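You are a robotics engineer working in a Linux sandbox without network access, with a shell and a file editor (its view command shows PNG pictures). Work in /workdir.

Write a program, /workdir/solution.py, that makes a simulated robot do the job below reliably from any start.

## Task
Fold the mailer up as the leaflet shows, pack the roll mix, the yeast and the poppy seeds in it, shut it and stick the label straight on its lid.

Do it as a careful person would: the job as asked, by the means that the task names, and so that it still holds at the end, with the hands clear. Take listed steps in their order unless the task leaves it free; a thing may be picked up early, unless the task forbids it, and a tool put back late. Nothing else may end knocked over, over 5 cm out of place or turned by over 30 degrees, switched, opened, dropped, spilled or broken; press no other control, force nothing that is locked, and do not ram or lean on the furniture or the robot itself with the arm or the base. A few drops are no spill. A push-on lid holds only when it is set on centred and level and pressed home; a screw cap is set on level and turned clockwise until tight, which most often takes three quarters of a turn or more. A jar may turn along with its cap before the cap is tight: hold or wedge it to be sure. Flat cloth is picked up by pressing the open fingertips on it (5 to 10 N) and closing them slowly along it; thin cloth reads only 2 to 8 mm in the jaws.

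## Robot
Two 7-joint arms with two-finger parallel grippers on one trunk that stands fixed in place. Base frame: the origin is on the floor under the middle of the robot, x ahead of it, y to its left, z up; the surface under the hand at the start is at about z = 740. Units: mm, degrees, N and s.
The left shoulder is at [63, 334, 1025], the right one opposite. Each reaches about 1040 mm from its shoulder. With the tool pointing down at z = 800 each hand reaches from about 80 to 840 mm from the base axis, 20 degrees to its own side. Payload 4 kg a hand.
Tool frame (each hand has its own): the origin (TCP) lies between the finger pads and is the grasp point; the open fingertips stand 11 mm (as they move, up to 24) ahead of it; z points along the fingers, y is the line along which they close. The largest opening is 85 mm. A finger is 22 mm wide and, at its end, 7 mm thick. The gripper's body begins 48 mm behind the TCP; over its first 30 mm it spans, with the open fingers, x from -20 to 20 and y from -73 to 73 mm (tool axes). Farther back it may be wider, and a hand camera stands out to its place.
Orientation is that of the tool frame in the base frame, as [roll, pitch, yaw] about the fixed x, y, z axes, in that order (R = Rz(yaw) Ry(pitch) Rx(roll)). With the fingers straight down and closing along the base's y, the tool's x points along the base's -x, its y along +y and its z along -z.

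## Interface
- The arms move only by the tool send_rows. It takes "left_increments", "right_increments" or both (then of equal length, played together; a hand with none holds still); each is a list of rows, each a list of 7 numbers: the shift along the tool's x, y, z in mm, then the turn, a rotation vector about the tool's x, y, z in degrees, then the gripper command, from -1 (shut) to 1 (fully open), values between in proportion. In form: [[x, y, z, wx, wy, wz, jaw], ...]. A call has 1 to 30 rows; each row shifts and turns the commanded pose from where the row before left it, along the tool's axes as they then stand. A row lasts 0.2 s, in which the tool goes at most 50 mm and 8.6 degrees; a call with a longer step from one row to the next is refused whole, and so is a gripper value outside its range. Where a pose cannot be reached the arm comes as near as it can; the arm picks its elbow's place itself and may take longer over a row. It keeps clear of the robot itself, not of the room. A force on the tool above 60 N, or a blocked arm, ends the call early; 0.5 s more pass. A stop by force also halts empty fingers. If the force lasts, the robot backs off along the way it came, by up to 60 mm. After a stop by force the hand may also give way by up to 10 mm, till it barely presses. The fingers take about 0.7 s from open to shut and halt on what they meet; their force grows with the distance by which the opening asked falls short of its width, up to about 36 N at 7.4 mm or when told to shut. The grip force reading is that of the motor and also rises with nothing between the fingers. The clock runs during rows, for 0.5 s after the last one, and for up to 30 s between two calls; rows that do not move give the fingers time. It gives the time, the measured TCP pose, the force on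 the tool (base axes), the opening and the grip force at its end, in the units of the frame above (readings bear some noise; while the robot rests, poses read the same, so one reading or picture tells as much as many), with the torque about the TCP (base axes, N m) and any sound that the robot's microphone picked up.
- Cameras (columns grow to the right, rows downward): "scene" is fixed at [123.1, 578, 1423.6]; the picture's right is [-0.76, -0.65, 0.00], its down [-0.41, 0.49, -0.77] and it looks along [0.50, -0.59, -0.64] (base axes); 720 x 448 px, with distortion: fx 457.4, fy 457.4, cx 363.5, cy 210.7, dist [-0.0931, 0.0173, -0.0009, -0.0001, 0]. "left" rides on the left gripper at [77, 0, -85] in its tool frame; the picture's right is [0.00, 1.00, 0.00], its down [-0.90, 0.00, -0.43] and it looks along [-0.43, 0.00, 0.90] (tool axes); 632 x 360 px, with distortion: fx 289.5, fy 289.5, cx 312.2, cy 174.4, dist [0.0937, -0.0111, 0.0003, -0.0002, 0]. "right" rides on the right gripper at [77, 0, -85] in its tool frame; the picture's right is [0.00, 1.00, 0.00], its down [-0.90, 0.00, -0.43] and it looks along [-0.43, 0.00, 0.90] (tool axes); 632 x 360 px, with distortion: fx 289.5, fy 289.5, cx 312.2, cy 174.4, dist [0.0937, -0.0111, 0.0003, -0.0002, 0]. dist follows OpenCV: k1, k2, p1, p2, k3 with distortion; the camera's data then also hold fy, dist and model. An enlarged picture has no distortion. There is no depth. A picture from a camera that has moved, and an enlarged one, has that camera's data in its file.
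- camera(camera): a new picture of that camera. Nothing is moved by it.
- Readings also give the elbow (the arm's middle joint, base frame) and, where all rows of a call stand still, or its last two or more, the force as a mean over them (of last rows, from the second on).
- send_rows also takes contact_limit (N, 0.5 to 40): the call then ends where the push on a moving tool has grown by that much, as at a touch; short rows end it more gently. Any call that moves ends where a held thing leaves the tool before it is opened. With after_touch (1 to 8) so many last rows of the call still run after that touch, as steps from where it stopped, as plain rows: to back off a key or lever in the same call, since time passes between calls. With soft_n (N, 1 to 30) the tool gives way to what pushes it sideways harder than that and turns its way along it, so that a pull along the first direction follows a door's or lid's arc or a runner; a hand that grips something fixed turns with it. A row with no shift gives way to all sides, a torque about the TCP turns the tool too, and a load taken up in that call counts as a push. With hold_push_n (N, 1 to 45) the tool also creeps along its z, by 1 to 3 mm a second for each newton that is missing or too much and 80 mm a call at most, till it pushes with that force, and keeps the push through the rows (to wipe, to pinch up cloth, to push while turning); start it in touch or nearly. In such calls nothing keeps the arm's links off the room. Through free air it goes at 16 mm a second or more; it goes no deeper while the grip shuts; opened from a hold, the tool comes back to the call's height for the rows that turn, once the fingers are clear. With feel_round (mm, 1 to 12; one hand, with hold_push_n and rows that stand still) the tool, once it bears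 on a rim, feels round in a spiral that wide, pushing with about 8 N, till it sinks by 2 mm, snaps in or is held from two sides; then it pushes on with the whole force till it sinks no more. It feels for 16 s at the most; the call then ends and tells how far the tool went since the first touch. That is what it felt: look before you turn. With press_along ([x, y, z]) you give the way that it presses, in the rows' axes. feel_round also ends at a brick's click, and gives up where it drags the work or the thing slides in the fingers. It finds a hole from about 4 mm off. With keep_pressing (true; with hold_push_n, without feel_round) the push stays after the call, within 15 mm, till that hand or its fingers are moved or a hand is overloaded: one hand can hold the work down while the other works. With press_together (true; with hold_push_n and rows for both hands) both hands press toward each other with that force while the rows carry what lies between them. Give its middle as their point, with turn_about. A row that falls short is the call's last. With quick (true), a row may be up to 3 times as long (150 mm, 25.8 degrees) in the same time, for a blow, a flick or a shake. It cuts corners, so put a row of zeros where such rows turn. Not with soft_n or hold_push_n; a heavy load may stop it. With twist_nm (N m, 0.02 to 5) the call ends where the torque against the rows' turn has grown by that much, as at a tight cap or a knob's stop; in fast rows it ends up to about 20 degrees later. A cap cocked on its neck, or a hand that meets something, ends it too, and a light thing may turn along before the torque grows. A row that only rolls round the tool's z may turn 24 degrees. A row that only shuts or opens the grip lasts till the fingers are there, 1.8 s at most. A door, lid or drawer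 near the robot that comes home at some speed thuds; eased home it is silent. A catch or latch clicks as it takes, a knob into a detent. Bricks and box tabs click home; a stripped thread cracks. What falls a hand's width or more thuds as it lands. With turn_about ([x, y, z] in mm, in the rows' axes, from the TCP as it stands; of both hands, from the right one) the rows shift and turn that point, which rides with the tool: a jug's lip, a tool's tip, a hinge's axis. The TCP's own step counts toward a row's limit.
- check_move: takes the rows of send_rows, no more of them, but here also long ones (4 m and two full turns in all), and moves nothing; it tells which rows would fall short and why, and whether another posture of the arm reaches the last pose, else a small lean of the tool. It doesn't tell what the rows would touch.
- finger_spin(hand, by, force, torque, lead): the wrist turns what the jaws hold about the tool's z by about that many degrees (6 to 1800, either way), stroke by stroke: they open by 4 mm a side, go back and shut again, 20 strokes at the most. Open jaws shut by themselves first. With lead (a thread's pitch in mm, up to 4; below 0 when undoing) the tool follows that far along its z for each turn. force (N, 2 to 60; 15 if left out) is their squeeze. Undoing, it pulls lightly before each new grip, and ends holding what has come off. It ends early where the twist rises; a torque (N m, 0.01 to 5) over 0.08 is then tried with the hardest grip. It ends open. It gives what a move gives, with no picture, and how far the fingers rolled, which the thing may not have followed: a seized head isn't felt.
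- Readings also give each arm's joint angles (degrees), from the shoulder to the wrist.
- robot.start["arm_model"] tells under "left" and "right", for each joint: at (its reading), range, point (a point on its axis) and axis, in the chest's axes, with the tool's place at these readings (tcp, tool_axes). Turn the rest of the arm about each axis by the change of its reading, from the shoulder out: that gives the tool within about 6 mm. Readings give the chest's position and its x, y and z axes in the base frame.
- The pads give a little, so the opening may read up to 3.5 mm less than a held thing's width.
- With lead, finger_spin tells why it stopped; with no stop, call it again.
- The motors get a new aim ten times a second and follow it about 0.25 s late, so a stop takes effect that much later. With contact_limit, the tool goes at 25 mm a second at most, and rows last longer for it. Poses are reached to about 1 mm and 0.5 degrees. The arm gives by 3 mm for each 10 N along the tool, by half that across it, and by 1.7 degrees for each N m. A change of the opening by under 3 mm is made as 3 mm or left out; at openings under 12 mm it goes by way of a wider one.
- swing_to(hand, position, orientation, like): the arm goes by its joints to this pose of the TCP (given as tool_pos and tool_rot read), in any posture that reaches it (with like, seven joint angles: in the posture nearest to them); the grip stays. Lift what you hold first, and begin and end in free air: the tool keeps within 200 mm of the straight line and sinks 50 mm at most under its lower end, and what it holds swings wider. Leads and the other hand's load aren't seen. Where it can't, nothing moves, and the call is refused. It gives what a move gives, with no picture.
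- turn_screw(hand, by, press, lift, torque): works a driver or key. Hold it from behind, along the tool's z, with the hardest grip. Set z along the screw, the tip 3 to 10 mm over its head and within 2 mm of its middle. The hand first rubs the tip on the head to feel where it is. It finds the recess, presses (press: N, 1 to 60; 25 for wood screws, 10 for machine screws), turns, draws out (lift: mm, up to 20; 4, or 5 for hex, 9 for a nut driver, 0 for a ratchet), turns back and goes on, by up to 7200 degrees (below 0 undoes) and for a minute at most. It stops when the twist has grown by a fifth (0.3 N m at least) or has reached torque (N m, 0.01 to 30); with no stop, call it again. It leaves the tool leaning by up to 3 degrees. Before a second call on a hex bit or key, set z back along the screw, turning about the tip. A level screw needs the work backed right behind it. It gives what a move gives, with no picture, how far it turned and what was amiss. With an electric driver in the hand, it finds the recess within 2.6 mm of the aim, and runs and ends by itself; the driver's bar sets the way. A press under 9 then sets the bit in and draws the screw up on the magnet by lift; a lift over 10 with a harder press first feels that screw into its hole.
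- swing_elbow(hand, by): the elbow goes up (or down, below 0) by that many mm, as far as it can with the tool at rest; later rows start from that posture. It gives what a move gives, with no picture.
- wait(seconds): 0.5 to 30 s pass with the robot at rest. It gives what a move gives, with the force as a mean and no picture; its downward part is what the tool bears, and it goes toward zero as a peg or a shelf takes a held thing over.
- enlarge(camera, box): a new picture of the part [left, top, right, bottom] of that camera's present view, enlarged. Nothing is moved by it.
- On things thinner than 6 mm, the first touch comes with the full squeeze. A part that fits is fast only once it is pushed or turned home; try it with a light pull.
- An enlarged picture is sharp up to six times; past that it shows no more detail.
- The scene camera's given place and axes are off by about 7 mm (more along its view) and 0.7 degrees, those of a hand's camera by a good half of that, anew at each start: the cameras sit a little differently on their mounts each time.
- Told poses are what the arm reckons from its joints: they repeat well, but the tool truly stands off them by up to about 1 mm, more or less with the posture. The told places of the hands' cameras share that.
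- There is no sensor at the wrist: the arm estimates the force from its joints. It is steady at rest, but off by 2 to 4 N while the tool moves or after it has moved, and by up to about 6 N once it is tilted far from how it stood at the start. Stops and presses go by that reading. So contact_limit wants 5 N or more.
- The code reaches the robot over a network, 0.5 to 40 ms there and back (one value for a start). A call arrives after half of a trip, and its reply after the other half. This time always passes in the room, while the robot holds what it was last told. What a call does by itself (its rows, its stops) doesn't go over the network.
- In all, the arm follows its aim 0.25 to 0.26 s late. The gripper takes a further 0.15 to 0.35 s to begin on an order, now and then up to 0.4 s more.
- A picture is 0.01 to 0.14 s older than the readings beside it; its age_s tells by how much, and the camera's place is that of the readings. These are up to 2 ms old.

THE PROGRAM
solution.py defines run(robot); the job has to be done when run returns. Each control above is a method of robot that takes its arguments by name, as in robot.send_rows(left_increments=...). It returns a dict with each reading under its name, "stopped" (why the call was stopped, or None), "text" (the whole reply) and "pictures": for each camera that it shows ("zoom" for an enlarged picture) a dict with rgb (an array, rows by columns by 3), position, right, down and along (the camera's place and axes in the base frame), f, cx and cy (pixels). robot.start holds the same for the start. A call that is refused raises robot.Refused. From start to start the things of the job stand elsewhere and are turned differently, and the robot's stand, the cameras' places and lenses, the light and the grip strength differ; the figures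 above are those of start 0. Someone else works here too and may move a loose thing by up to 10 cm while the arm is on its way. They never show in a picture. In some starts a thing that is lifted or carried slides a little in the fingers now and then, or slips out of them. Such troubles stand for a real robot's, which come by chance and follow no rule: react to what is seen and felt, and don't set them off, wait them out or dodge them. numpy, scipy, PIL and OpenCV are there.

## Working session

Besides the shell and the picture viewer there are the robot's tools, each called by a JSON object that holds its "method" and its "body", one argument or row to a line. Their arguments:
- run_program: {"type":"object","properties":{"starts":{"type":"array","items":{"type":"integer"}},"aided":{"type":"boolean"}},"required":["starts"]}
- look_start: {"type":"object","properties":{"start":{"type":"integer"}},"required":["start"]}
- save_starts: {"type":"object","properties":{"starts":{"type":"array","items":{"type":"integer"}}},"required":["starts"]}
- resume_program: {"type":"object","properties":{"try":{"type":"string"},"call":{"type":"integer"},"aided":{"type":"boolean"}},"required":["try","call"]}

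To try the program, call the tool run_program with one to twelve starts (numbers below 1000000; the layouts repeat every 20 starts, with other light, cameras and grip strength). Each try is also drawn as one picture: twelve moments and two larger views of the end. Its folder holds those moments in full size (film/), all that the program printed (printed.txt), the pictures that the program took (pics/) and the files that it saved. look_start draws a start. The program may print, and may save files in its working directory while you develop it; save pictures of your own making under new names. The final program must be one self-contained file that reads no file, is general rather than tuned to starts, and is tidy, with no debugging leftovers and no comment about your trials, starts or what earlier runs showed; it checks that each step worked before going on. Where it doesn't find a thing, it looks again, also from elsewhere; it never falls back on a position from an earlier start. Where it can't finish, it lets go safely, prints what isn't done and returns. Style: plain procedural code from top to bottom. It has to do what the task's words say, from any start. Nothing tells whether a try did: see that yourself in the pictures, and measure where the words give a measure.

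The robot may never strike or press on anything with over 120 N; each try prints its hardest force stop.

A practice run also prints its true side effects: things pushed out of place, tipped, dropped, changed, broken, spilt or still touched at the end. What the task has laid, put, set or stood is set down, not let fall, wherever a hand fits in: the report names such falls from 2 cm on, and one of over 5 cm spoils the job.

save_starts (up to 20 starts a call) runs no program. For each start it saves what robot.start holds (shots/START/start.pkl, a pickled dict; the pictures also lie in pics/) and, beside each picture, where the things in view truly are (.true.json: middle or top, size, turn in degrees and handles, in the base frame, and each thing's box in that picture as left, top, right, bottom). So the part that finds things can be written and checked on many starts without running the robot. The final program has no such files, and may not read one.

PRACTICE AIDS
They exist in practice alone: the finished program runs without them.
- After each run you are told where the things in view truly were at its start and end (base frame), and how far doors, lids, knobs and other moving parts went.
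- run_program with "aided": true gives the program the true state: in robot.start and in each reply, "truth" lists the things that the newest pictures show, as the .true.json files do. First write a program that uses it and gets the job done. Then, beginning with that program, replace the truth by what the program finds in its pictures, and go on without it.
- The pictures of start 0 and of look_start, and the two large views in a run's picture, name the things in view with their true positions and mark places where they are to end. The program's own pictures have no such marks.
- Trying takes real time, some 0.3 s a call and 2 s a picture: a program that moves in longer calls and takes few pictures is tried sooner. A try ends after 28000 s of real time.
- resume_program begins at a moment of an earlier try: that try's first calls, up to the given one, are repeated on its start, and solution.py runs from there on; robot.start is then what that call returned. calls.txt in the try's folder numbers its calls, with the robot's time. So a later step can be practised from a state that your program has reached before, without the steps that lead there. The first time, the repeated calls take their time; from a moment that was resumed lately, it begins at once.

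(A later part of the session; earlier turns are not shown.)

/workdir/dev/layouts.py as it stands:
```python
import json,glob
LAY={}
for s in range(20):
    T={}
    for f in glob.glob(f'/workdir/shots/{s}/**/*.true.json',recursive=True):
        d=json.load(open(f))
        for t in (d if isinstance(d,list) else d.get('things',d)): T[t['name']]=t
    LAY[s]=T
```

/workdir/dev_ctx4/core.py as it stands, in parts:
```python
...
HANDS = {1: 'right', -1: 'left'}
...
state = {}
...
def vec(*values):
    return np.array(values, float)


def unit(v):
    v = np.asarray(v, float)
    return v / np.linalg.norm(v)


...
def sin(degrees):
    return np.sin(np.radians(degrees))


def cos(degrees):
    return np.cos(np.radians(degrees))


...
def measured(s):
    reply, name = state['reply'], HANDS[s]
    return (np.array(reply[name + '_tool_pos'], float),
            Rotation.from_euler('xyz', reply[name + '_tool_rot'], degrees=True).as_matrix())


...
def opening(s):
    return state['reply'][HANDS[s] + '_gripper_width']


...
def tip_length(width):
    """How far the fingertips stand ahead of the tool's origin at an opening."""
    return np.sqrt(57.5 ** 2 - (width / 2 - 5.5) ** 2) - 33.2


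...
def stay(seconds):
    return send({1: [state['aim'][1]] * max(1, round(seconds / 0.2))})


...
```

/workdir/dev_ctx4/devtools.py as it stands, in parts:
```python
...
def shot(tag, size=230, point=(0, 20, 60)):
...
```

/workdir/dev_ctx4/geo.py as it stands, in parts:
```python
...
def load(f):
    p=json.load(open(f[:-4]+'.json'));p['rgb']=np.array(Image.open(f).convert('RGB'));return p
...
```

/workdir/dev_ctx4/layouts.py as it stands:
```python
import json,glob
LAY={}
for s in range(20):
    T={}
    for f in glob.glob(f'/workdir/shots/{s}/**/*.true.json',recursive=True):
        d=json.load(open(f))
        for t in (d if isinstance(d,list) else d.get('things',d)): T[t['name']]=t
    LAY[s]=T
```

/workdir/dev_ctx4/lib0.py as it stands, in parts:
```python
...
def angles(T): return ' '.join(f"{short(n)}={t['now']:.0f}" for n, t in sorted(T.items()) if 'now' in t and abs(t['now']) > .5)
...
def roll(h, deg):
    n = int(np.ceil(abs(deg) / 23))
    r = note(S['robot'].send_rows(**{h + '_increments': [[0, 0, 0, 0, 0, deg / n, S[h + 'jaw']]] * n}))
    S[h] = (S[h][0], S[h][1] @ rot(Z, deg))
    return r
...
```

```bash
cd /workdir
python3 - <<'P'
import pickle,numpy as np,cv2
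rows=[]
for s in (0,7,8,10):
    V=pickle.load(open(f'runs/052_start{s}/views.pkl','rb'))
    ims=[cv2.resize(v[2]['rgb'],(420,240),interpolation=cv2.INTER_AREA) for v in V]
    rows+= [np.hstack([ims[0],ims[1],ims[2],ims[5]])]
print({k:v for k,v in V[0][2].items() if k!='rgb'})
cv2.imwrite('/tmp/a.png',np.vstack(rows)[...,::-1])
P
```

```text
{'position': array([ 399.2, -300.9, 1209.8]), 'right': array([ 9.0e-04,  1.0e+00, -1.1e-03]), 'down': array([ 9.825e-01, -6.000e-04,  1.863e-01]), 'along': array([ 0.1863, -0.0012, -0.9825]), 'f': 289.5, 'cx': 312.2, 'cy': 174.4, 'fy': 289.5, 'dist': array([ 0.0937, -0.0111,  0.0003, -0.0002,  0.    ]), 'model': 'radial', 'age_s': 0.103}
```

View /tmp/a.png

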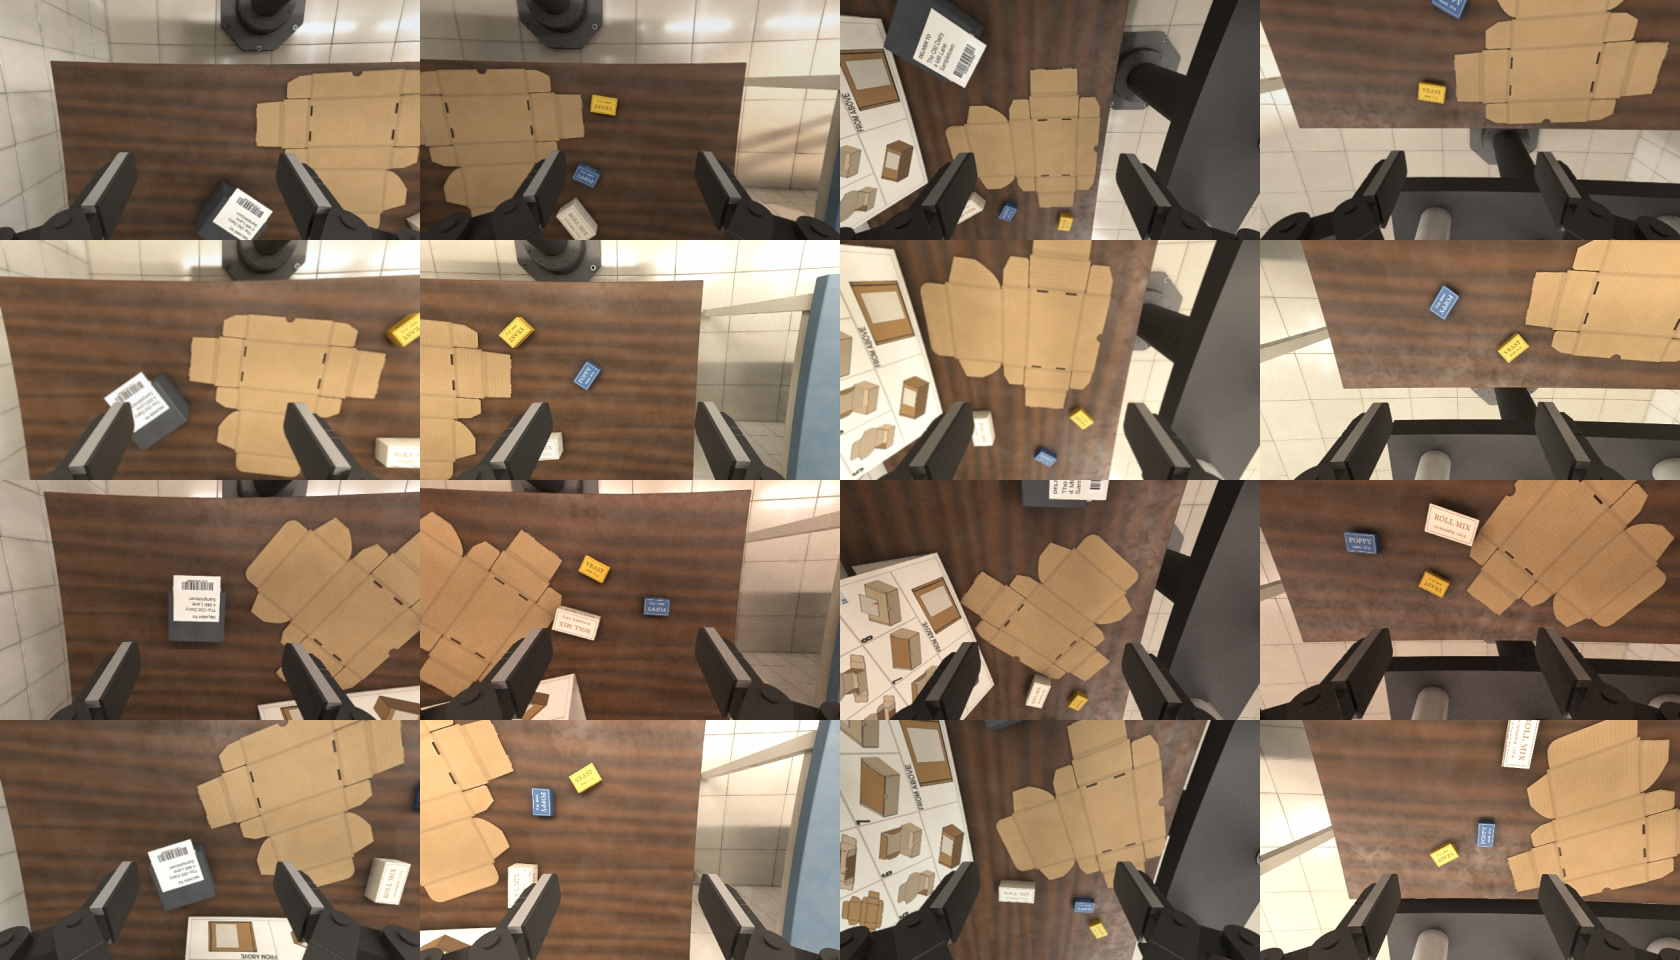

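```bash
cd /workdir && cat > /tmp/col.py <<'P'
import pickle,numpy as np,cv2,glob
exec(open('/workdir/dev/layouts.py').read())
np.set_printoptions(suppress=True,precision=2,linewidth=200)
def proj(p,P):
    d=np.asarray(P,float)-p['position']; z=d@p['along']; a=d@p['right']/z; b=d@p['down']/z; r=a*a+b*b; f=1+p['dist'][0]*r+p['dist'][1]*r*r
    return np.stack([p['cx']+p['f']*a*f,p['cy']+p['f']*b*f],-1)
def samp(p,t,w,h,z,off=(0,0)):
    g=np.stack(np.meshgrid(np.linspace(-w,w,15)+off[0],np.linspace(-h,h,15)+off[1]),-1).reshape(-1,2); a=np.radians(t['yaw']); R=np.array([[np.cos(a),-np.sin(a)],[np.sin(a),np.cos(a)]])
    q=proj(p,np.c_[g@R.T+t['centre'][:2],np.full(len(g),z)]).round().astype(int)
    q=q[(q[:,0]>0)&(q[:,0]<631)&(q[:,1]>0)&(q[:,1]<225)]
    if len(q)<100: return None
    c=np.median(p['rgb'][q[:,1],q[:,0]],0)+1.; L=np.log(c); return np.array([L[0]-L[1],L[1]-L[2],L[1]])
for s in range(12):
    V=pickle.load(open(f'runs/052_start{s}/views.pkl','rb')); T=LAY[s]
    for v in V[2:4]:
        p=v[2]; o=[]
        for n,a in (('card',(T['mailer'],80,80,743)),('tab',(T['mailer'],25,20,740,(190*v[1],100))),('roll',(T['roll mix'],40,20,772)),('yeast',(T['yeast'],22,14,760)),('pop',(T['poppy seeds'],22,14,760)),('lab',(T['label'],40,40,815))):
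            c=samp(p,*a); o.append(n+' '+('-' if c is None else ' '.join(f'{x:.2f}' for x in c)))
        print(s,v[1],' | '.join(o))
P
python3 /tmp/col.py
```

```text
0 1 card 0.20 0.35 4.97 | tab 0.24 0.24 4.17 | roll - | yeast - | pop - | lab 0.04 0.08 5.40
0 -1 card 0.21 0.36 4.99 | tab 0.30 0.27 4.26 | roll 0.07 0.12 5.45 | yeast 0.21 0.89 5.25 | pop -0.19 -0.22 4.76 | lab -
1 1 card - | tab 0.31 0.26 4.36 | roll - | yeast - | pop - | lab 0.02 0.09 5.52
1 -1 card 0.22 0.39 5.07 | tab -0.19 -0.17 4.57 | roll - | yeast - | pop -0.18 -0.20 4.70 | lab -
2 1 card 0.28 0.43 4.98 | tab 0.33 0.33 4.22 | roll - | yeast - | pop - | lab -
2 -1 card - | tab 0.28 0.30 4.30 | roll 0.01 0.10 5.44 | yeast 0.20 1.03 5.20 | pop -0.17 -0.22 4.74 | lab -
3 1 card - | tab 0.25 0.22 4.20 | roll - | yeast - | pop - | lab 0.05 0.08 5.43
3 -1 card 0.22 0.38 4.88 | tab 0.23 0.24 4.17 | roll 0.07 0.14 5.42 | yeast - | pop - | lab -
4 1 card - | tab 0.23 0.22 4.57 | roll - | yeast - | pop - | lab -
4 -1 card 0.23 0.39 5.15 | tab 0.01 0.12 5.53 | roll 0.00 0.10 5.54 | yeast - | pop - | lab -
5 1 card - | tab 0.17 0.13 4.42 | roll - | yeast - | pop - | lab -0.03 0.04 5.48
5 -1 card 0.20 0.32 4.93 | tab 0.26 0.22 4.17 | roll 0.04 0.08 5.43 | yeast - | pop -0.19 -0.29 4.69 | lab -
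6 1 card 0.24 0.36 5.00 | tab 0.31 0.24 4.26 | roll - | yeast - | pop - | lab 0.02 0.04 5.43
6 -1 card 0.26 0.35 5.11 | tab 0.33 0.24 4.48 | roll 0.00 0.10 5.54 | yeast 0.21 0.76 5.31 | pop - | lab -
7 1 card 0.22 0.37 5.15 | tab - | roll - | yeast - | pop - | lab -
7 -1 card - | tab 0.29 0.33 4.36 | roll 0.01 0.06 5.54 | yeast 0.14 0.73 5.38 | pop -0.20 -0.21 4.95 | lab -
8 1 card 0.25 0.37 4.93 | tab - | roll - | yeast - | pop - | lab -
8 -1 card 0.31 0.41 4.83 | tab - | roll 0.14 0.16 5.38 | yeast 0.31 0.97 5.12 | pop - | lab -
9 1 card 0.20 0.34 5.02 | tab 0.19 0.17 4.41 | roll - | yeast - | pop - | lab -
9 -1 card - | tab 0.24 0.21 4.45 | roll 0.01 0.05 5.54 | yeast 0.19 0.85 5.35 | pop -0.12 -0.24 4.98 | lab -
10 1 card 0.20 0.33 5.07 | tab 0.21 0.22 4.20 | roll - | yeast - | pop - | lab -
10 -1 card - | tab 0.28 0.24 4.71 | roll 0.00 0.02 5.55 | yeast 0.00 0.56 5.54 | pop -0.16 -0.19 5.07 | lab -
11 1 card - | tab 0.02 0.02 5.25 | roll - | yeast - | pop - | lab -0.01 0.02 5.53
11 -1 card 0.19 0.33 5.11 | tab 0.25 0.24 4.33 | roll 0.04 0.10 5.47 | yeast 0.16 0.86 5.38 | pop - | lab -
```

```bash
cd /workdir && cat >> /tmp/col.py <<'P'
print()
for s in range(12):
    V=pickle.load(open(f'runs/052_start{s}/views.pkl','rb')); T=LAY[s]; S=pickle.load(open(f'shots/{s}/start.pkl','rb'))
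    o=[]
    for h in (1,-1):
        for p in [v[2] for v in V if v[1]==h]:
            c=samp(p,T['mailer'],40,30,743,(h*60,20)); o.append('-' if c is None else ' '.join(f'{x:.2f}' for x in c))
        o.append('#')
    print(s,' | '.join(o))
P
python3 /tmp/col.py | tail -12; ls runs/038*/pics | head -8;  ls runs/03[6-9]*/pics/*left.png runs/03[6-9]*/pics/*right.png | wc -l
```

```text
0 0.21 0.34 5.06 | 0.20 0.35 4.98 | 0.20 0.35 5.04 | # | 0.22 0.35 4.82 | 0.21 0.35 5.00 | 0.22 0.35 5.04 | #
1 0.28 0.41 5.12 | 0.28 0.41 5.09 | 0.27 0.40 5.13 | # | 0.22 0.39 5.09 | 0.21 0.38 5.07 | 0.21 0.38 5.04 | #
2 0.28 0.42 5.02 | 0.28 0.43 4.97 | 0.27 0.43 5.08 | # | 0.20 0.37 5.10 | - | 0.20 0.37 5.00 | #
3 0.22 0.35 4.94 | 0.21 0.35 4.90 | 0.21 0.36 4.91 | # | 0.20 0.36 5.04 | 0.21 0.37 4.88 | 0.22 0.37 4.91 | #
4 0.20 0.36 5.17 | 0.19 0.35 5.18 | 0.20 0.36 5.17 | # | 0.22 0.38 5.15 | 0.22 0.37 5.17 | 0.23 0.38 5.09 | #
5 0.15 0.32 5.08 | 0.16 0.32 5.00 | 0.15 0.32 5.11 | # | 0.20 0.31 4.93 | 0.20 0.32 4.93 | 0.19 0.31 4.95 | #
6 0.25 0.36 5.00 | 0.24 0.37 4.98 | 0.24 0.36 5.11 | # | 0.26 0.35 5.12 | 0.26 0.35 5.12 | 0.26 0.35 5.09 | #
7 0.22 0.37 5.18 | 0.22 0.38 5.16 | 0.22 0.37 5.17 | # | 0.22 0.37 5.20 | - | 0.21 0.37 5.24 | #
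8 0.25 0.37 4.93 | - | 0.25 0.37 4.93 | # | - | - | 0.30 0.41 4.91 | #
9 0.20 0.33 5.14 | 0.20 0.34 5.02 | 0.19 0.35 4.94 | # | 0.22 0.32 5.22 | 0.22 0.31 5.24 | 0.22 0.31 5.08 | #
10 0.20 0.33 5.13 | 0.20 0.33 5.07 | 0.20 0.33 5.19 | # | 0.18 0.36 5.36 | - | 0.24 0.36 5.20 | #
11 0.21 0.35 5.02 | 0.21 0.36 4.99 | 0.21 0.36 5.01 | # | 0.19 0.31 5.14 | 0.19 0.31 5.12 | 0.19 0.32 5.01 | #
374_scene.json
374_scene.png
377_left.json
377_left.png
378_scene.json
378_scene.png
380_left.json
380_left.png
86
```

```bash
cd /workdir && cat > /tmp/m.py <<'P'
import glob,numpy as np,cv2
fs=sorted(glob.glob('runs/03[6-9]*/pics/*left.png')+glob.glob('runs/03[6-9]*/pics/*right.png'))
fs=[fs[i] for i in (2,22,44,50,58,75)]
rows=[]
for f in fs:
    im=cv2.imread(f)[...,::-1]; L=np.log(cv2.GaussianBlur(im.astype('f4'),(0,0),1.2)+3)
    a=L[...,0]-L[...,1]; b=L[...,1]-L[...,2]
    g=lambda x,lo,hi: np.repeat(np.clip((x-lo)/(hi-lo)*255,0,255).astype('u1')[...,None],3,2)
    rows.append(np.hstack([cv2.resize(x,(400,228),interpolation=cv2.INTER_AREA) for x in (np.ascontiguousarray(im),g(b-a,-0.1,0.25),g(b,0.1,0.6),g(a,0.1,0.5))]))
cv2.imwrite('/tmp/a.png',np.vstack(rows)[...,::-1])
P
python3 /tmp/m.py
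```

```text
(no output)
```

View /tmp/a.png

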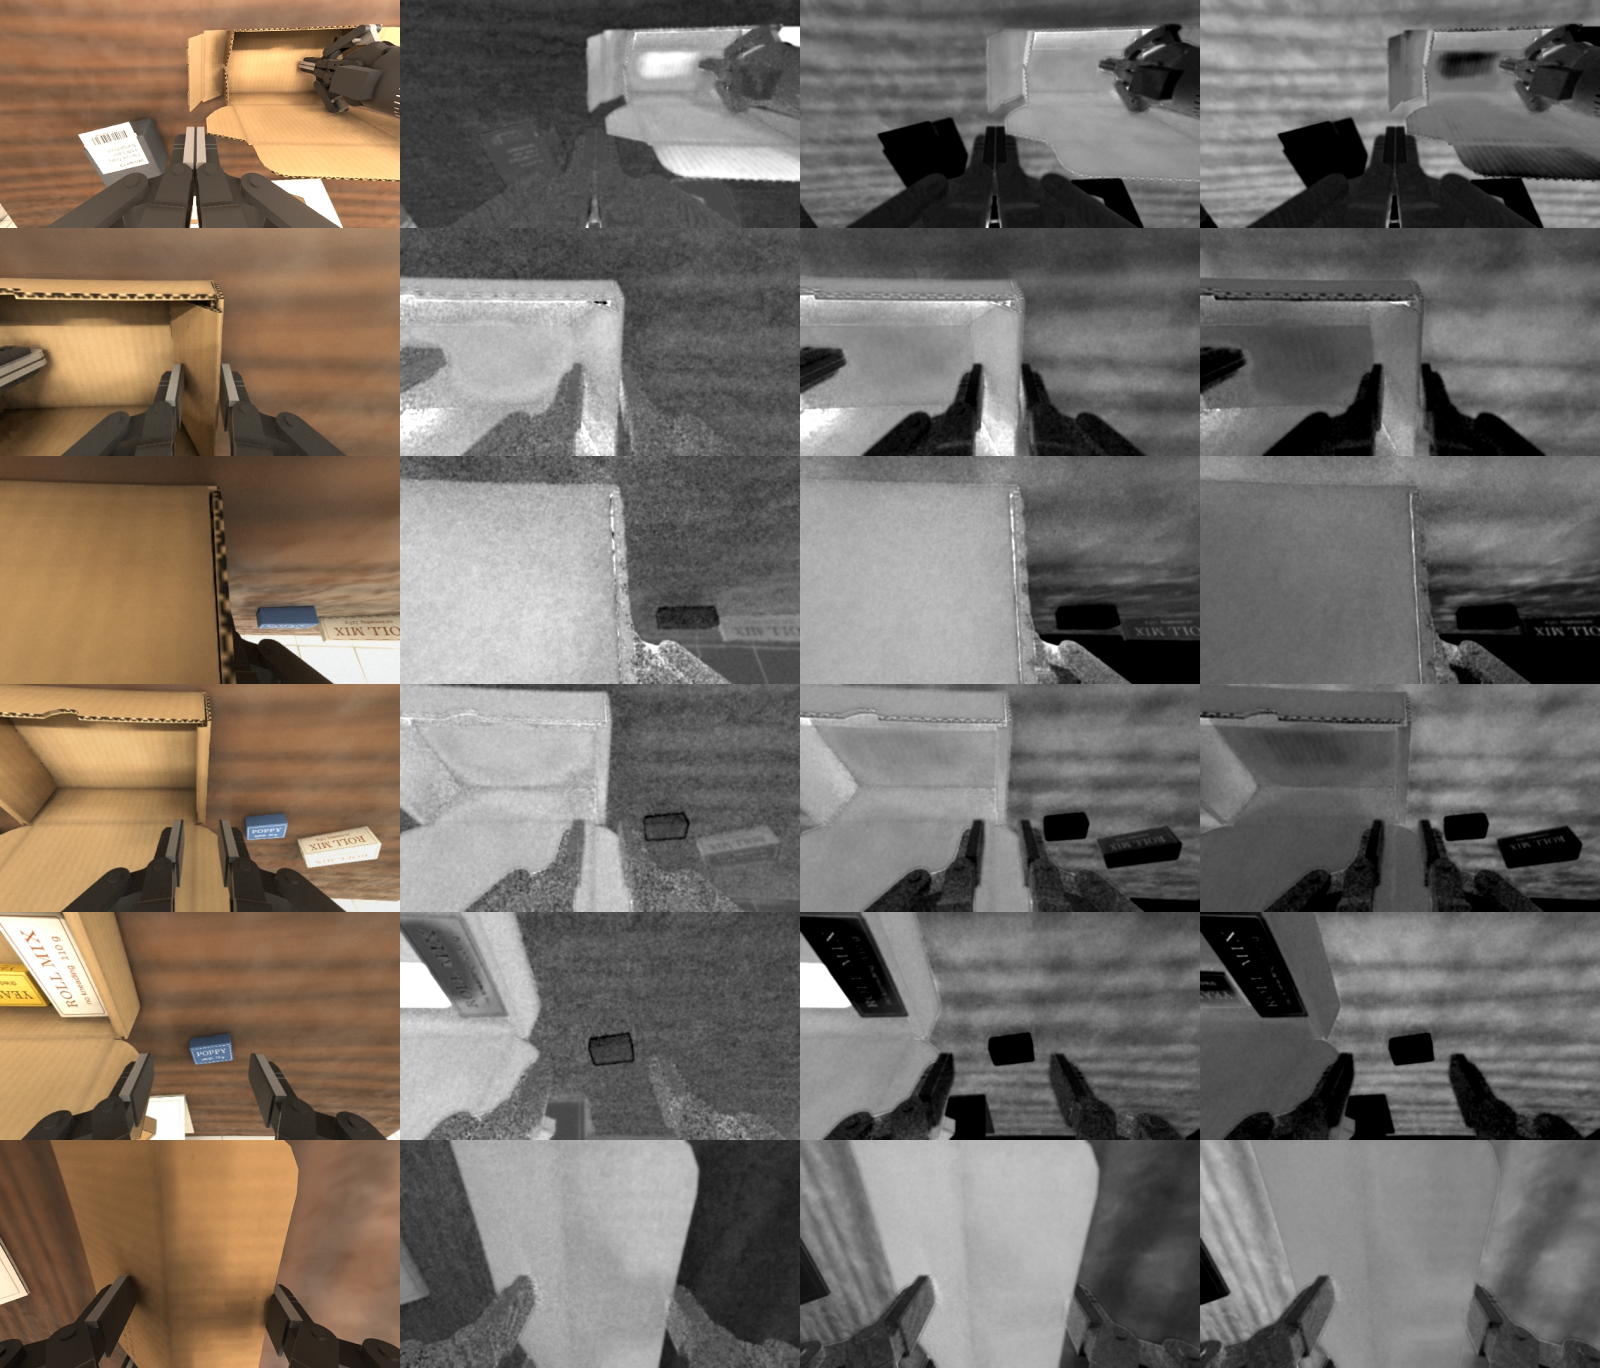

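```bash
cd /workdir && cat > dev/see.py <<'P'


# ---------------------------------------------------------------- the shapes of things

def slab(outline, low, high):
    """The corners of a convex plate, padded to a common count."""
    outline = list(outline) + [outline[-1]] * (8 - len(outline))
    return np.array([(u, v, z) for z in (low, high) for u, v in outline], float)


def rectangle(left, right, near, far):
    return [(left, near), (right, near), (right, far), (left, far)]


def mailer_panels():
    """For each panel of the blank: the panel that it hangs on, a point of that crease, its direction, and the corners."""
    panels = {'base': (None, (0, 0), X, rectangle(-98, 98, -59, 59)),
              'front': ('base', (0, -59), -X, rectangle(-95, 95, -116, -59)),
              'back': ('base', (0, 59), X, rectangle(-95, 95, 59, 117)),
              'lid': ('back', (0, 117), X, rectangle(-87, 87, 117, 231.7)),
              'tuck': ('lid', (0, 231.7), X, [(-82, 231.7), (82, 231.7), (82, 262), (76, 277), (61, 283), (-61, 283), (-76, 277), (-82, 262)])}
    for s, side in HANDS.items():
        for name, parent, outline in (
                ('front ear', 'front', [(95, -62), (149.5, -62), (149.5, -100), (124, -113.5), (95, -115)]),
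                ('back ear', 'back', [(95, 62), (149.5, 62), (149.5, 100), (124, 113.5), (95, 115)]),
                ('wing', 'lid', [(87, 121), (103, 128), (118, 141), (129, 155), (135, 169), (135, 208), (87, 225)]),
                ('outer wall', 'base', rectangle(98, 156.4, -60, 60)),
                ('wall top', side + ' outer wall', rectangle(156.4, 163.2, -56, 56)),
                ('inner wall', side + ' wall top', [(163.2, -56), (218.3, -53), (218.3, 53), (163.2, 56)])):
            panels[f'{side} {name}'] = (parent, (outline[0][0] * s, 0), -Y * s, [(u * s, v) for u, v in outline])
    return {name: (parent, vec(*point, 1.5), axis, slab(outline, 0, 3)) for name, (parent, point, axis, outline) in panels.items()}


PANELS = mailer_panels()


def mailer_shape(angles):
    """The corners of all panels in the mailer's frame, with the creases at these angles."""
    frames = {None: (np.eye(3), np.zeros(3))}
    for name, (parent, point, axis, _) in PANELS.items():
        axes, origin = frames[parent]
        bend = cv2.Rodrigues(axis * np.radians(angles.get(name, 0)))[0]
        frames[name] = axes @ bend, origin + axes @ (point - bend @ point)
    return np.array([PANELS[name][3] @ frames[name][0].T + frames[name][1] for name in PANELS])


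def box_shape(length, width, height, foot=0):
    return slab(rectangle(-length / 2, length / 2, -width / 2, width / 2), foot, height)[None]


def placed(shape, place):
    """A shape that stands on the table at x, y and yaw."""
    x, y, yaw = place[:3]
    return shape @ np.array([[cos(yaw), sin(yaw), 0], [-sin(yaw), cos(yaw), 0], [0, 0, 1]]) + [x, y, state['table']]


def hand_shape(s, whole):
    """Blocks that enclose a hand's fingers and knuckles and, for the whole hand, its camera and the forearm."""
    position, axes = measured(s)
    gap = max(opening(s), 0) / 2
    ahead = tip_length(2 * gap)
    blocks = [slab(rectangle(-13, 13, k * (gap - 2), k * (gap + 15)), ahead - 42, ahead + 2) for k in (1, -1)]
    blocks += [slab(rectangle(-20, 20, k * (gap - 8), k * (gap + 45)), -60, ahead - 36) for k in (1, -1)]
    if whole:
        blocks += [slab(rectangle(-50, 100, -50, 50), -175, -80), slab(rectangle(-45, 45, -65, 65), -100, -45),
                   slab(rectangle(-50, 50, -50, 50), -240, -175)]
    return np.array(blocks) @ axes.T + position


# ---------------------------------------------------------------- pictures

def in_camera(picture, points, mount=None):
    mount = state['mount'][picture['hand']] if mount is None else mount
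    return ((points - picture['position']) @ picture['axes'] - mount[:3]) @ cv2.Rodrigues(np.radians(mount[3:]))[0]


def project(picture, points, mount=None):
    local = in_camera(picture, points, mount)
    return local[..., :2] / np.maximum(local[..., 2:], 8) * picture['focal'] + picture['centre']


def draw(corners, size, scale=1):
    """The mask of convex solids whose corners are given in pixels."""
    mask = np.zeros((size[0] // scale, size[1] // scale), np.uint8)
    for solid in (((corners + 0.5) / scale - 0.5) * 8).round().astype(np.int32):
        cv2.fillConvexPoly(mask, cv2.convexHull(solid), 1, shift=3)
    return mask


def sample(image, pixels):
    pixels = pixels.astype(np.float32)
    return cv2.remap(image, pixels[..., 0], pixels[..., 1], cv2.INTER_LINEAR)


def develop(s, shot):
    """A camera's picture without the lens's distortion, with its colours apart from their brightness."""
    lens = np.array([[shot['f'], 0, shot['cx']], [0, shot.get('fy', shot['f']), shot['cy']], [0, 0, 1]])
    rgba = np.dstack([shot['rgb'], np.ones(shot['rgb'].shape[:2])]).astype(np.float32)
    rgba = cv2.undistort(rgba, lens, np.array(shot.get('dist', np.zeros(5)), float))
    red, green, blue = np.log(cv2.GaussianBlur(rgba[..., :3], (0, 0), 1.1) + 3).transpose(2, 0, 1)
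    picture = dict(hand=s, position=np.array(shot['position']), axes=np.column_stack([shot['right'], shot['down'], shot['along']]),
                   focal=lens.diagonal()[:2], centre=lens[:2, 2], rgb=cv2.GaussianBlur(rgba[..., :3], (0, 0), 0.7),
                   red=red - green, yellow=green - blue, light=green)
    hands = np.vstack([hand_shape(s, False), hand_shape(-s, True)])
    hands = hands[in_camera(picture, hands)[..., 2].max(1) > 30]
    picture['seen'] = cv2.erode(((rgba[..., 3] > 0.99) > draw(project(picture, hands), green.shape)).astype(np.float32), np.ones((5, 5)))
    return picture


def photograph(s):
    stay(0.4)
    return develop(s, state['robot'].camera(camera=HANDS[s])['pictures'][HANDS[s]])


def ramp(values, low, high):
    return np.clip((values - low) / (high - low), 0, 1)


def likeness(picture, thing):
    """How much each pixel has the colour of a thing, from 0 to 1."""
    if thing not in picture:
        red, yellow = (picture[tint] - card for tint, card in zip(('red', 'yellow'), state['card'][picture['hand']]))
        if thing == 'card':
            like = ramp(yellow - red, -0.125, -0.035) * ramp(yellow, -0.19, -0.11) * ramp(yellow - red, 0.36, 0.28)
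        elif thing == 'yeast':
            like = ramp(yellow - red, 0.16, 0.36)
        elif thing == 'poppy seeds':
            like = ramp(red + yellow, -0.5, -0.7) * ramp(picture['light'], 3.6, 4)
        else:
            like = ramp(red, -0.04, -0.1) * ramp(yellow, 0.05, -0.05) * ramp(picture['light'], 4.75, 5.05)
        picture[thing] = like.astype(np.float32)
    return picture[thing]


def agreement(pictures, thing, solids):
    """How many more pixels inside the outline of these solids have the thing's colour than lack it."""
    total = 0
    for picture in pictures:
        if thing + ' votes' not in picture:
            votes = (2 * likeness(picture, thing) - 1) * picture['seen']
            picture[thing + ' votes'] = cv2.resize(votes, (votes.shape[1] // 2, votes.shape[0] // 2), interpolation=cv2.INTER_AREA)
        mask = draw(project(picture, solids), picture['seen'].shape, 2)
        total += 4 * cv2.mean(picture[thing + ' votes'], mask)[0] * cv2.countNonZero(mask)
    return total


def find_edges(picture, thing, corners, reach):
    """Search across a drawn outline for the thing's edge.

    Returns how each point of the outline that was matched follows from the corners, the outline's normal there,
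    the edge's distance along that normal from the picture's corner, and the share of the visible outline that was matched."""
    size, flat = picture['seen'].shape, corners.reshape(-1, 2)
    mixes, normals = [], []
    for first, solid in zip(range(0, len(flat), corners.shape[1]), corners):
        hull = first + cv2.convexHull(solid.astype(np.float32), returnPoints=False)[:, 0]
        for a, b in zip(hull, np.roll(hull, -1)):
            side = flat[b] - flat[a]
            count = int(min(np.hypot(*side) / 4, 150))
            mixes += [(a, b, (k + 0.5) / count) for k in range(count)]
            normals += [unit([side[1], -side[0]]) for _ in range(min(count, 1))] * count
    mixes, normals = np.reshape(mixes, (-1, 3)), np.reshape(normals, (-1, 2))
    points = on_outline(corners, mixes)
    steps = np.arange(-reach - 3, reach + 3.1, 0.5)
    lines = points[:, None] + normals[:, None] * steps[:, None]
    free = np.zeros(0, bool) if not len(mixes) else (
        (sample(picture['seen'], lines).min(1) > 0.99)
        & (sample(draw(corners, size), points[:, None] + normals[:, None] * vec(2, 4.5)[:, None]).max(1) == 0))
    if not free.any():
        return mixes[free], normals[free], np.zeros(0), 0
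    mixes, normals, points, lines = mixes[free], normals[free], points[free], lines[free]
    like, rgb = sample(likeness(picture, thing), lines), sample(picture['rgb'], lines)
    gate = np.clip(like[:, 1:-11] + like[:, :-12] - like[:, 11:-1] - like[:, 12:], 0, 2) / 2
    strength = gate ** 2 * (np.linalg.norm(rgb[:, 5:-7] - rgb[:, 7:-5], axis=2) + 6)
    best = strength.argmax(1)[:, None]
    weight = np.maximum(strength - 0.6 * strength.max(1, keepdims=True), 0) * (abs(np.arange(strength.shape[1]) - best) <= 4) + 1e-9
    offset = weight @ steps[6:-6] / weight.sum(1)
    good = (np.take_along_axis(gate, best, 1)[:, 0] > 0.4) & (abs(offset) < reach - 0.3)
    return mixes[good], normals[good], ((points * normals).sum(1) + offset)[good], len(good)


def on_outline(corners, mixes):
    flat, share = corners.reshape(-1, 2), mixes[:, 2:]
    return flat[mixes[:, 0].astype(int)] * (1 - share) + flat[mixes[:, 1].astype(int)] * share


def fit(pictures, thing, outlines, guess, spread, reaches=(12, 7, 4, 3)):
    """Refine the numbers that describe a thing until its outlines, one for each picture, lie on its edges.

    Returns the numbers, their uncertainty and the share of the visible outline that was matched."""
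    guess, spread = np.array(guess, float), np.array(spread, float)
    values = guess.copy()
    for reach in reaches:
        edges = [find_edges(picture, thing, corners, reach) for picture, corners in zip(pictures, outlines(values))]

        def misses(values):
            return np.concatenate([(on_outline(corners, mixes) * normals).sum(1) - distance
                                   for corners, (mixes, normals, distance, _) in zip(outlines(values), edges)])

        miss = misses(values)
        slopes = np.column_stack([(misses(values + step) - miss) * 20 for step in np.diag(spread / 20)])
        change = np.zeros(len(values))
        for _ in range(8):
            weighted = slopes.T / (1 + ((miss + slopes @ change) / (reach / 4)) ** 2) / 4
            normal = weighted @ slopes + np.eye(len(values))
            change = -np.linalg.solve(normal, weighted @ miss + (values - guess) / spread)
        values += change * spread
    matched = (abs(miss + slopes @ change) < 1.8).sum() / max(1, sum(edge[3] for edge in edges))
    return values, spread * np.sqrt(np.linalg.inv(normal).diagonal()), matched


def top_view(picture, image, height=0):
    """An image of a picture's size laid on the plane at a height over the table; also where that plane is seen."""
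    points = np.dstack([*np.meshgrid(GRID_X, GRID_Y, indexing='ij'), np.full((len(GRID_X), len(GRID_Y)), state['table'] + height)])
    pixels = project(picture, points)
    return sample(image, pixels), sample(picture['seen'], pixels) > 0.99


GRID = 4.0
GRID_X, GRID_Y = np.arange(60, 1060, GRID), np.arange(-800, 800, GRID)


def locate(pictures, thing, shape, height, yaws, near=None, within=np.inf):
    """The place where a shape's plan best covers the pixels of a thing's colour, and how well it does, from -1 to 1."""
    views = [top_view(picture, 2 * likeness(picture, thing) - 1, height) for picture in pictures]
    votes = sum(view * seen for view, seen in views) / np.maximum(sum(seen for _, seen in views), 1)
    half = int(np.hypot(shape[..., 0], shape[..., 1]).max() / GRID) + 6
    far = np.hypot(*np.meshgrid(GRID_X - near[0], GRID_Y - near[1], indexing='ij')) > within if near is not None else False
    best = (-np.inf,)
    for yaw in yaws:
        plan = draw(placed(shape, (0, 0, yaw))[..., 1::-1] / GRID + half, (2 * half + 1,) * 2).astype(np.float32)
        rim = cv2.dilate(plan, np.ones((11, 11))) - cv2.dilate(plan, np.ones((5, 5)))
        score = cv2.filter2D(votes.astype(np.float32), -1, (plan / plan.sum() - rim / rim.sum()) / 2, borderType=cv2.BORDER_CONSTANT) - 2 * far
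        i, j = np.unravel_index(score.argmax(), score.shape)
        best = max(best, (score[i, j], GRID_X[i], GRID_Y[j], yaw))
    return vec(*best[1:]), best[0]


def calibrate(pictures):
    """Find the flat blank in views from several sides, and by it how each camera truly sits and how it shows the card's colour."""
    blank = mailer_shape({})
    place, _ = locate(pictures, 'card', blank, 3, range(-180, 180, 4))
    for s in HANDS:
        tints = np.vstack([np.column_stack([picture[tint][inside] for tint in ('red', 'yellow')])
                           for picture in pictures if picture['hand'] == s
                           for inside in [draw(project(picture, placed(blank, place)), picture['seen'].shape) * picture['seen'] > 0]])
        if len(tints) > 2000:
            state['card'][s] = np.median(tints, 0)
    for picture in pictures:
        del picture['card']

    def outlines(values):
        mounts = {1: values[3:9], -1: values[9:]}
        return [project(picture, placed(blank, values), mounts[picture['hand']]) for picture in pictures]

    values, doubt, matched = fit(pictures, 'card', outlines, [*place] + [0] * 12, [20, 20, 6] + [3, 3, 3, 0.4, 0.4, 0.4] * 2, (14, 10, 7, 4, 3, 3))
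    state['mount'] = {1: values[3:9], -1: values[9:]}
    return values, doubt, matched
P
cat > dev/offline.py <<'P'
import pickle,glob,time,sys
exec(open('/workdir/dev/core.py').read()); exec(open('/workdir/dev/see.py').read()); exec(open('/workdir/dev/layouts.py').read())
np.set_printoptions(suppress=True,precision=1,linewidth=200)
def reset():
    state.update(table=740.,mount={s:np.zeros(6) for s in HANDS},card={s:vec(.22,.36) for s in HANDS})
def fake(poses,jaws):
    r={}
    for s,n in HANDS.items():
        r[n+'_tool_pos']=poses[s][0]; r[n+'_tool_rot']=Rotation.from_matrix(poses[s][1]).as_euler('xyz',degrees=True); r[n+'_gripper_width']=jaws[s]
    state['reply']=r
def survey052(n):
    V=pickle.load(open(f'/workdir/runs/052_start{n}/views.pkl','rb')); out=[]
    for i in range(0,6,2):
        fake({v[1]:v[4] for v in V[i:i+2]},{1:85,-1:85}); out+=[develop(v[1],v[2]) for v in V[i:i+2]]
    return out
def startpics(n):
    S=pickle.load(open(f'/workdir/shots/{n}/start.pkl','rb')); state['reply']=S
    return [develop(s,S['pictures'][h]) for s,h in HANDS.items()]
def overlay(p,solids,thing=None,k=1):
    im=p['rgb'].copy() if thing is None else np.dstack([likeness(p,thing)*255]*3)*.6+p['rgb']*.4
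    im=im*(.5+.5*p['seen'][...,None]); im=cv2.resize(np.clip(im,0,255).astype('u1'),None,fx=k,fy=k,interpolation=cv2.INTER_CUBIC)
    if solids is not None:
        m=draw((project(p,solids)+.5)*k-.5,im.shape[:2]); im[(m>0)&(cv2.erode(m,np.ones((3,3)))==0)]=(0,255,0)
    return im
def show(ims,cols,w=None):
    if w: ims=[cv2.resize(i,(w,int(w*i.shape[0]/i.shape[1])),interpolation=cv2.INTER_AREA) for i in ims]
    while len(ims)%cols: ims.append(ims[0]*0)
    cv2.imwrite('/tmp/a.png',np.vstack([np.hstack(ims[i:i+cols]) for i in range(0,len(ims),cols)])[...,::-1])
P
cat > /tmp/t.py <<'P'
exec(open('/workdir/dev/offline.py').read())
for n in range(12):
    reset(); P=survey052(n); t=time.time(); v,d,m=calibrate(P); T=LAY[n]['mailer']; tr=vec(*T['centre'][:2],T['yaw'])
    o=[]
    for p in P+startpics(n):
        w,dd,mm=fit([p],'card',lambda x:[project(p,placed(mailer_shape({}),x))],v[:3],[10,10,3]); o.append(np.hypot(*(w-v[:3])[:2]))
    print(n,v[:3]-tr,v[3:9],v[9:],round(m,2),np.array(o),round(time.time()-t,1))
print(d)
show([overlay(P[i],placed(mailer_shape({}),v),k=2)[:480] for i in (2,5)],1)
P
python3 /tmp/t.py
```

```text
0 [-1.2  1.3  0.3] [ 0.   0.7  1.7  0.1  0.2 -0.3] [-1.3  0.7 -5.4  0.2 -0.4 -0.2] 0.91 [2.2 1.9 1.3 0.6 1.2 1.5 2.9 3.3] 0.8
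1 [-1.4  1.5  0.2] [1.1 3.9 2.7 0.2 0.  0.2] [-1.5 -0.9  0.3  0.4 -0.4  0.2] 0.93 [1.4 0.5 1.3 0.4 0.8 0.9 2.8 1.3] 0.7
2 [ 0.3  0.2 -0.3] [ 0.7  3.4  8.  -0.2  0.2 -0.2] [ 1.5  1.6 10.7 -0.  -0.   0. ] 0.96 [0.2 0.4 0.6 0.6 0.2 0.2 0.6 1. ] 0.7
3 [ 0.6 -0.5 -0.2] [ 3.1  0.4 -2.7 -0.  -0.  -0.2] [ 0.2  0.3  3.9  0.1 -0.2  0.1] 0.96 [0.7 0.4 0.4 0.2 0.3 0.3 1.1 1.1] 0.7
4 [0.6 1.3 0.3] [ 1.5  3.   8.4 -0.4  0.2  0.1] [ 4.1  1.4 -3.2  0.   0.  -0.1] 0.95 [0.  0.6 0.5 0.7 0.3 0.5 0.4 0.4] 0.7
5 [ 0.8 -0.5  0.1] [2.2 2.9 4.  0.3 0.7 0. ] [-1.1  0.6 -1.5  0.   0.2 -0.2] 0.94 [0.5 1.5 0.7 0.2 0.4 0.4 0.8 1.4] 0.7
6 [-0.5  1.1 -0.1] [-1.6 -2.1  6.4  0.3  0.1  0.1] [-0.7  4.5  4.  -0.4 -0.1  0.2] 0.94 [2.3 0.6 0.7 0.4 0.3 0.5 0.5 1.5] 0.7
7 [-0.3 -1.6 -0.4] [ 0.1 -2.4 12.5  0.4 -0.  -0.1] [ 1.  -2.1  2.6  0.5 -0.3  0.1] 0.93 [0.5 0.9 0.3 0.5 0.5 0.7 1.  0.5] 0.7
8 [-0.7 -0.9  0.2] [-1.3 -4.1  4.3  0.1 -0.2 -0.3] [ 3.7  4.1  6.6  0.1 -0.2  0.4] 0.96 [0.9 0.5 0.5 0.5 0.4 0.5 0.6 1.1] 0.6
9 [ 0.1 -0.2 -0.4] [-2.   0.2  6.6 -0.3 -0.2 -0.5] [-1.6  3.6 -4.2 -0.1 -0.2 -0.5] 0.9 [0.7 3.  0.6 1.6 1.  1.  1.9 2.8] 0.6
10 [ 0.4 -1.4  0.1] [ 0.4  4.9 -0.4 -0.8  0.4 -0.1] [ 1.6  0.5 -0.   0.3  0.1 -0.2] 0.94 [0.3 1.4 0.3 0.9 0.8 1.  1.  3.1] 0.6
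11 [ 0.1  0.3 -0.3] [-2.4  2.8 -2.9  0.  -0.2 -0.1] [-0.6  3.4  1.3 -0.3 -0.1  0.4] 0.88 [1.4 1.7 1.3 0.9 1.6 1.  2.3 1.5] 0.6
[0.3 0.4 0.1 1.4 1.4 0.7 0.2 0.1 0.1 1.4 1.5 0.7 0.2 0.1 0.1]
```

View /tmp/a.png

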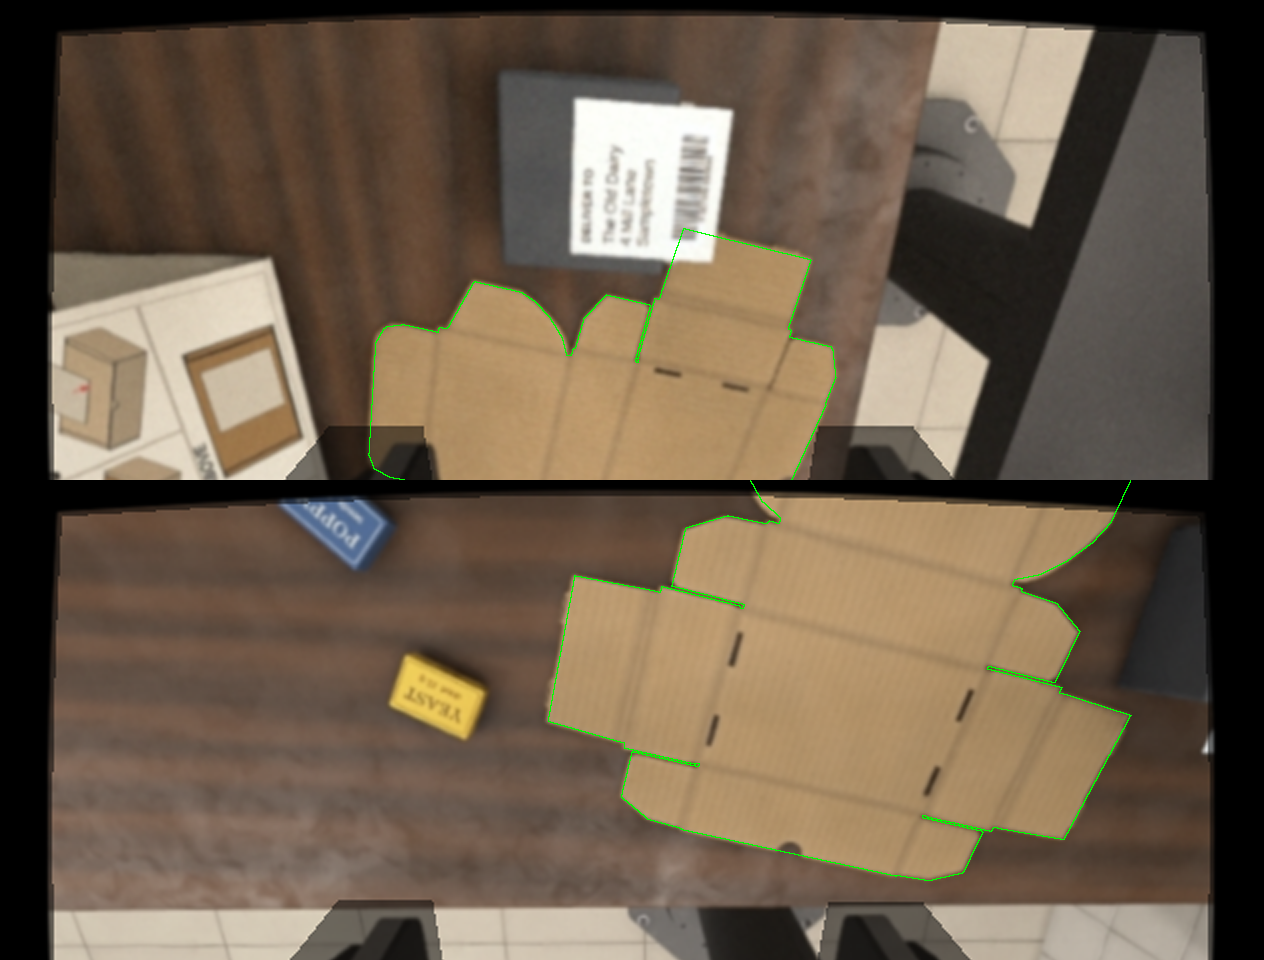

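```bash
cd /workdir && cat > /tmp/t.py <<'P'
exec(open('/workdir/dev/offline.py').read())
blank=mailer_shape({})
def trial(extra):
  res=[]
  for n in range(12):
    reset(); P=survey052(n); v,d,m=calibrate(P); S=startpics(n)
    def pr(p,place,x):
        s=p['hand']; mo=x[3:9] if s==1 else x[9:15]; pts=placed(blank,place)+Z*x[17]
        pts[...,2]+= (pts[...,0]-450)*x[20]/1000+pts[...,1]*x[21]/1000
        q=(project(p,pts,mo)-p['centre'])/p['focal']; r2=np.minimum((q**2).sum(-1,keepdims=True),2)
        return q*(1+x[15 if s==1 else 16]/100+r2*x[18 if s==1 else 19]/100)*p['focal']+p['centre']
    sp=[20,20,6]+[3,3,4,.4,.4,.4]*2+[max(e,1e-4) for e in extra]
    x,d,m=fit(P+S,'card',lambda x:[pr(p,x,x) for p in P+S],[*v[:3]]+[0]*19,sp,(14,10,7,4,3,3))
    o=[]
    for p in P+S:
        w,dd,mm=fit([p],'card',lambda y:[pr(p,y,x)],x[:3],[10,10,3]); o.append(np.hypot(*(w-x[:3])[:2]))
    T=LAY[n]['mailer']
    res.append([np.mean(o),max(o),m,np.hypot(*(x[:2]-T['centre'][:2])),x[5],x[11],*x[15:]])
  res=np.array(res); np.set_printoptions(precision=2); print(extra,res.mean(0),'\n   sd',res.std(0))
trial([0]*7); trial([1,1,0,0,0,0,0]); trial([0,0,3,0,0,0,0]); trial([1,1,0,2,2,0,0]); trial([0,0,3,0,0,5,5]); trial([1,1,3,2,2,5,5])
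P
python3 /tmp/t.py
```

```text
[0, 0, 0, 0, 0, 0, 0] [ 0.85  1.64  0.92  1.11  4.66  0.99  0.    0.    0.   -0.    0.    0.   -0.  ] 
   sd [0.38 0.71 0.03 0.45 4.16 4.71 0.   0.   0.   0.   0.   0.   0.  ]
[1, 1, 0, 0, 0, 0, 0] [ 0.86  1.65  0.92  1.11  2.78 -0.27  0.46  0.29  0.   -0.    0.    0.   -0.  ] 
   sd [0.38 0.74 0.03 0.45 2.59 2.51 0.43 0.54 0.   0.   0.   0.   0.  ]
[0, 0, 3, 0, 0, 0, 0] [ 0.85  1.62  0.92  1.11  3.36 -0.33  0.    0.    1.44 -0.    0.    0.   -0.  ] 
   sd [0.39 0.68 0.03 0.45 3.68 4.22 0.   0.   1.28 0.   0.   0.   0.  ]
[1, 1, 0, 2, 2, 0, 0] [ 0.84  1.66  0.92  1.11  3.11 -0.24  0.53  0.28  0.   -0.3  -0.01  0.   -0.  ] 
   sd [0.36 0.89 0.03 0.41 2.42 2.17 0.4  0.49 0.   0.33 0.33 0.   0.  ]
[0, 0, 3, 0, 0, 5, 5] [ 0.8   1.5   0.92  1.07  3.45 -0.46  0.    0.    1.39 -0.   -0.    0.29 -1.58] 
   sd [0.38 0.6  0.03 0.42 3.68 4.19 0.   0.   1.39 0.   0.   1.68 2.45]
[1, 1, 3, 2, 2, 5, 5] [ 0.8   1.61  0.92  1.07  2.46 -0.67  0.42  0.16  1.15 -0.25 -0.09  0.32 -1.25] 
   sd [0.37 0.83 0.03 0.41 2.31 2.15 0.38 0.44 1.18 0.32 0.3  1.5  2.37]
```

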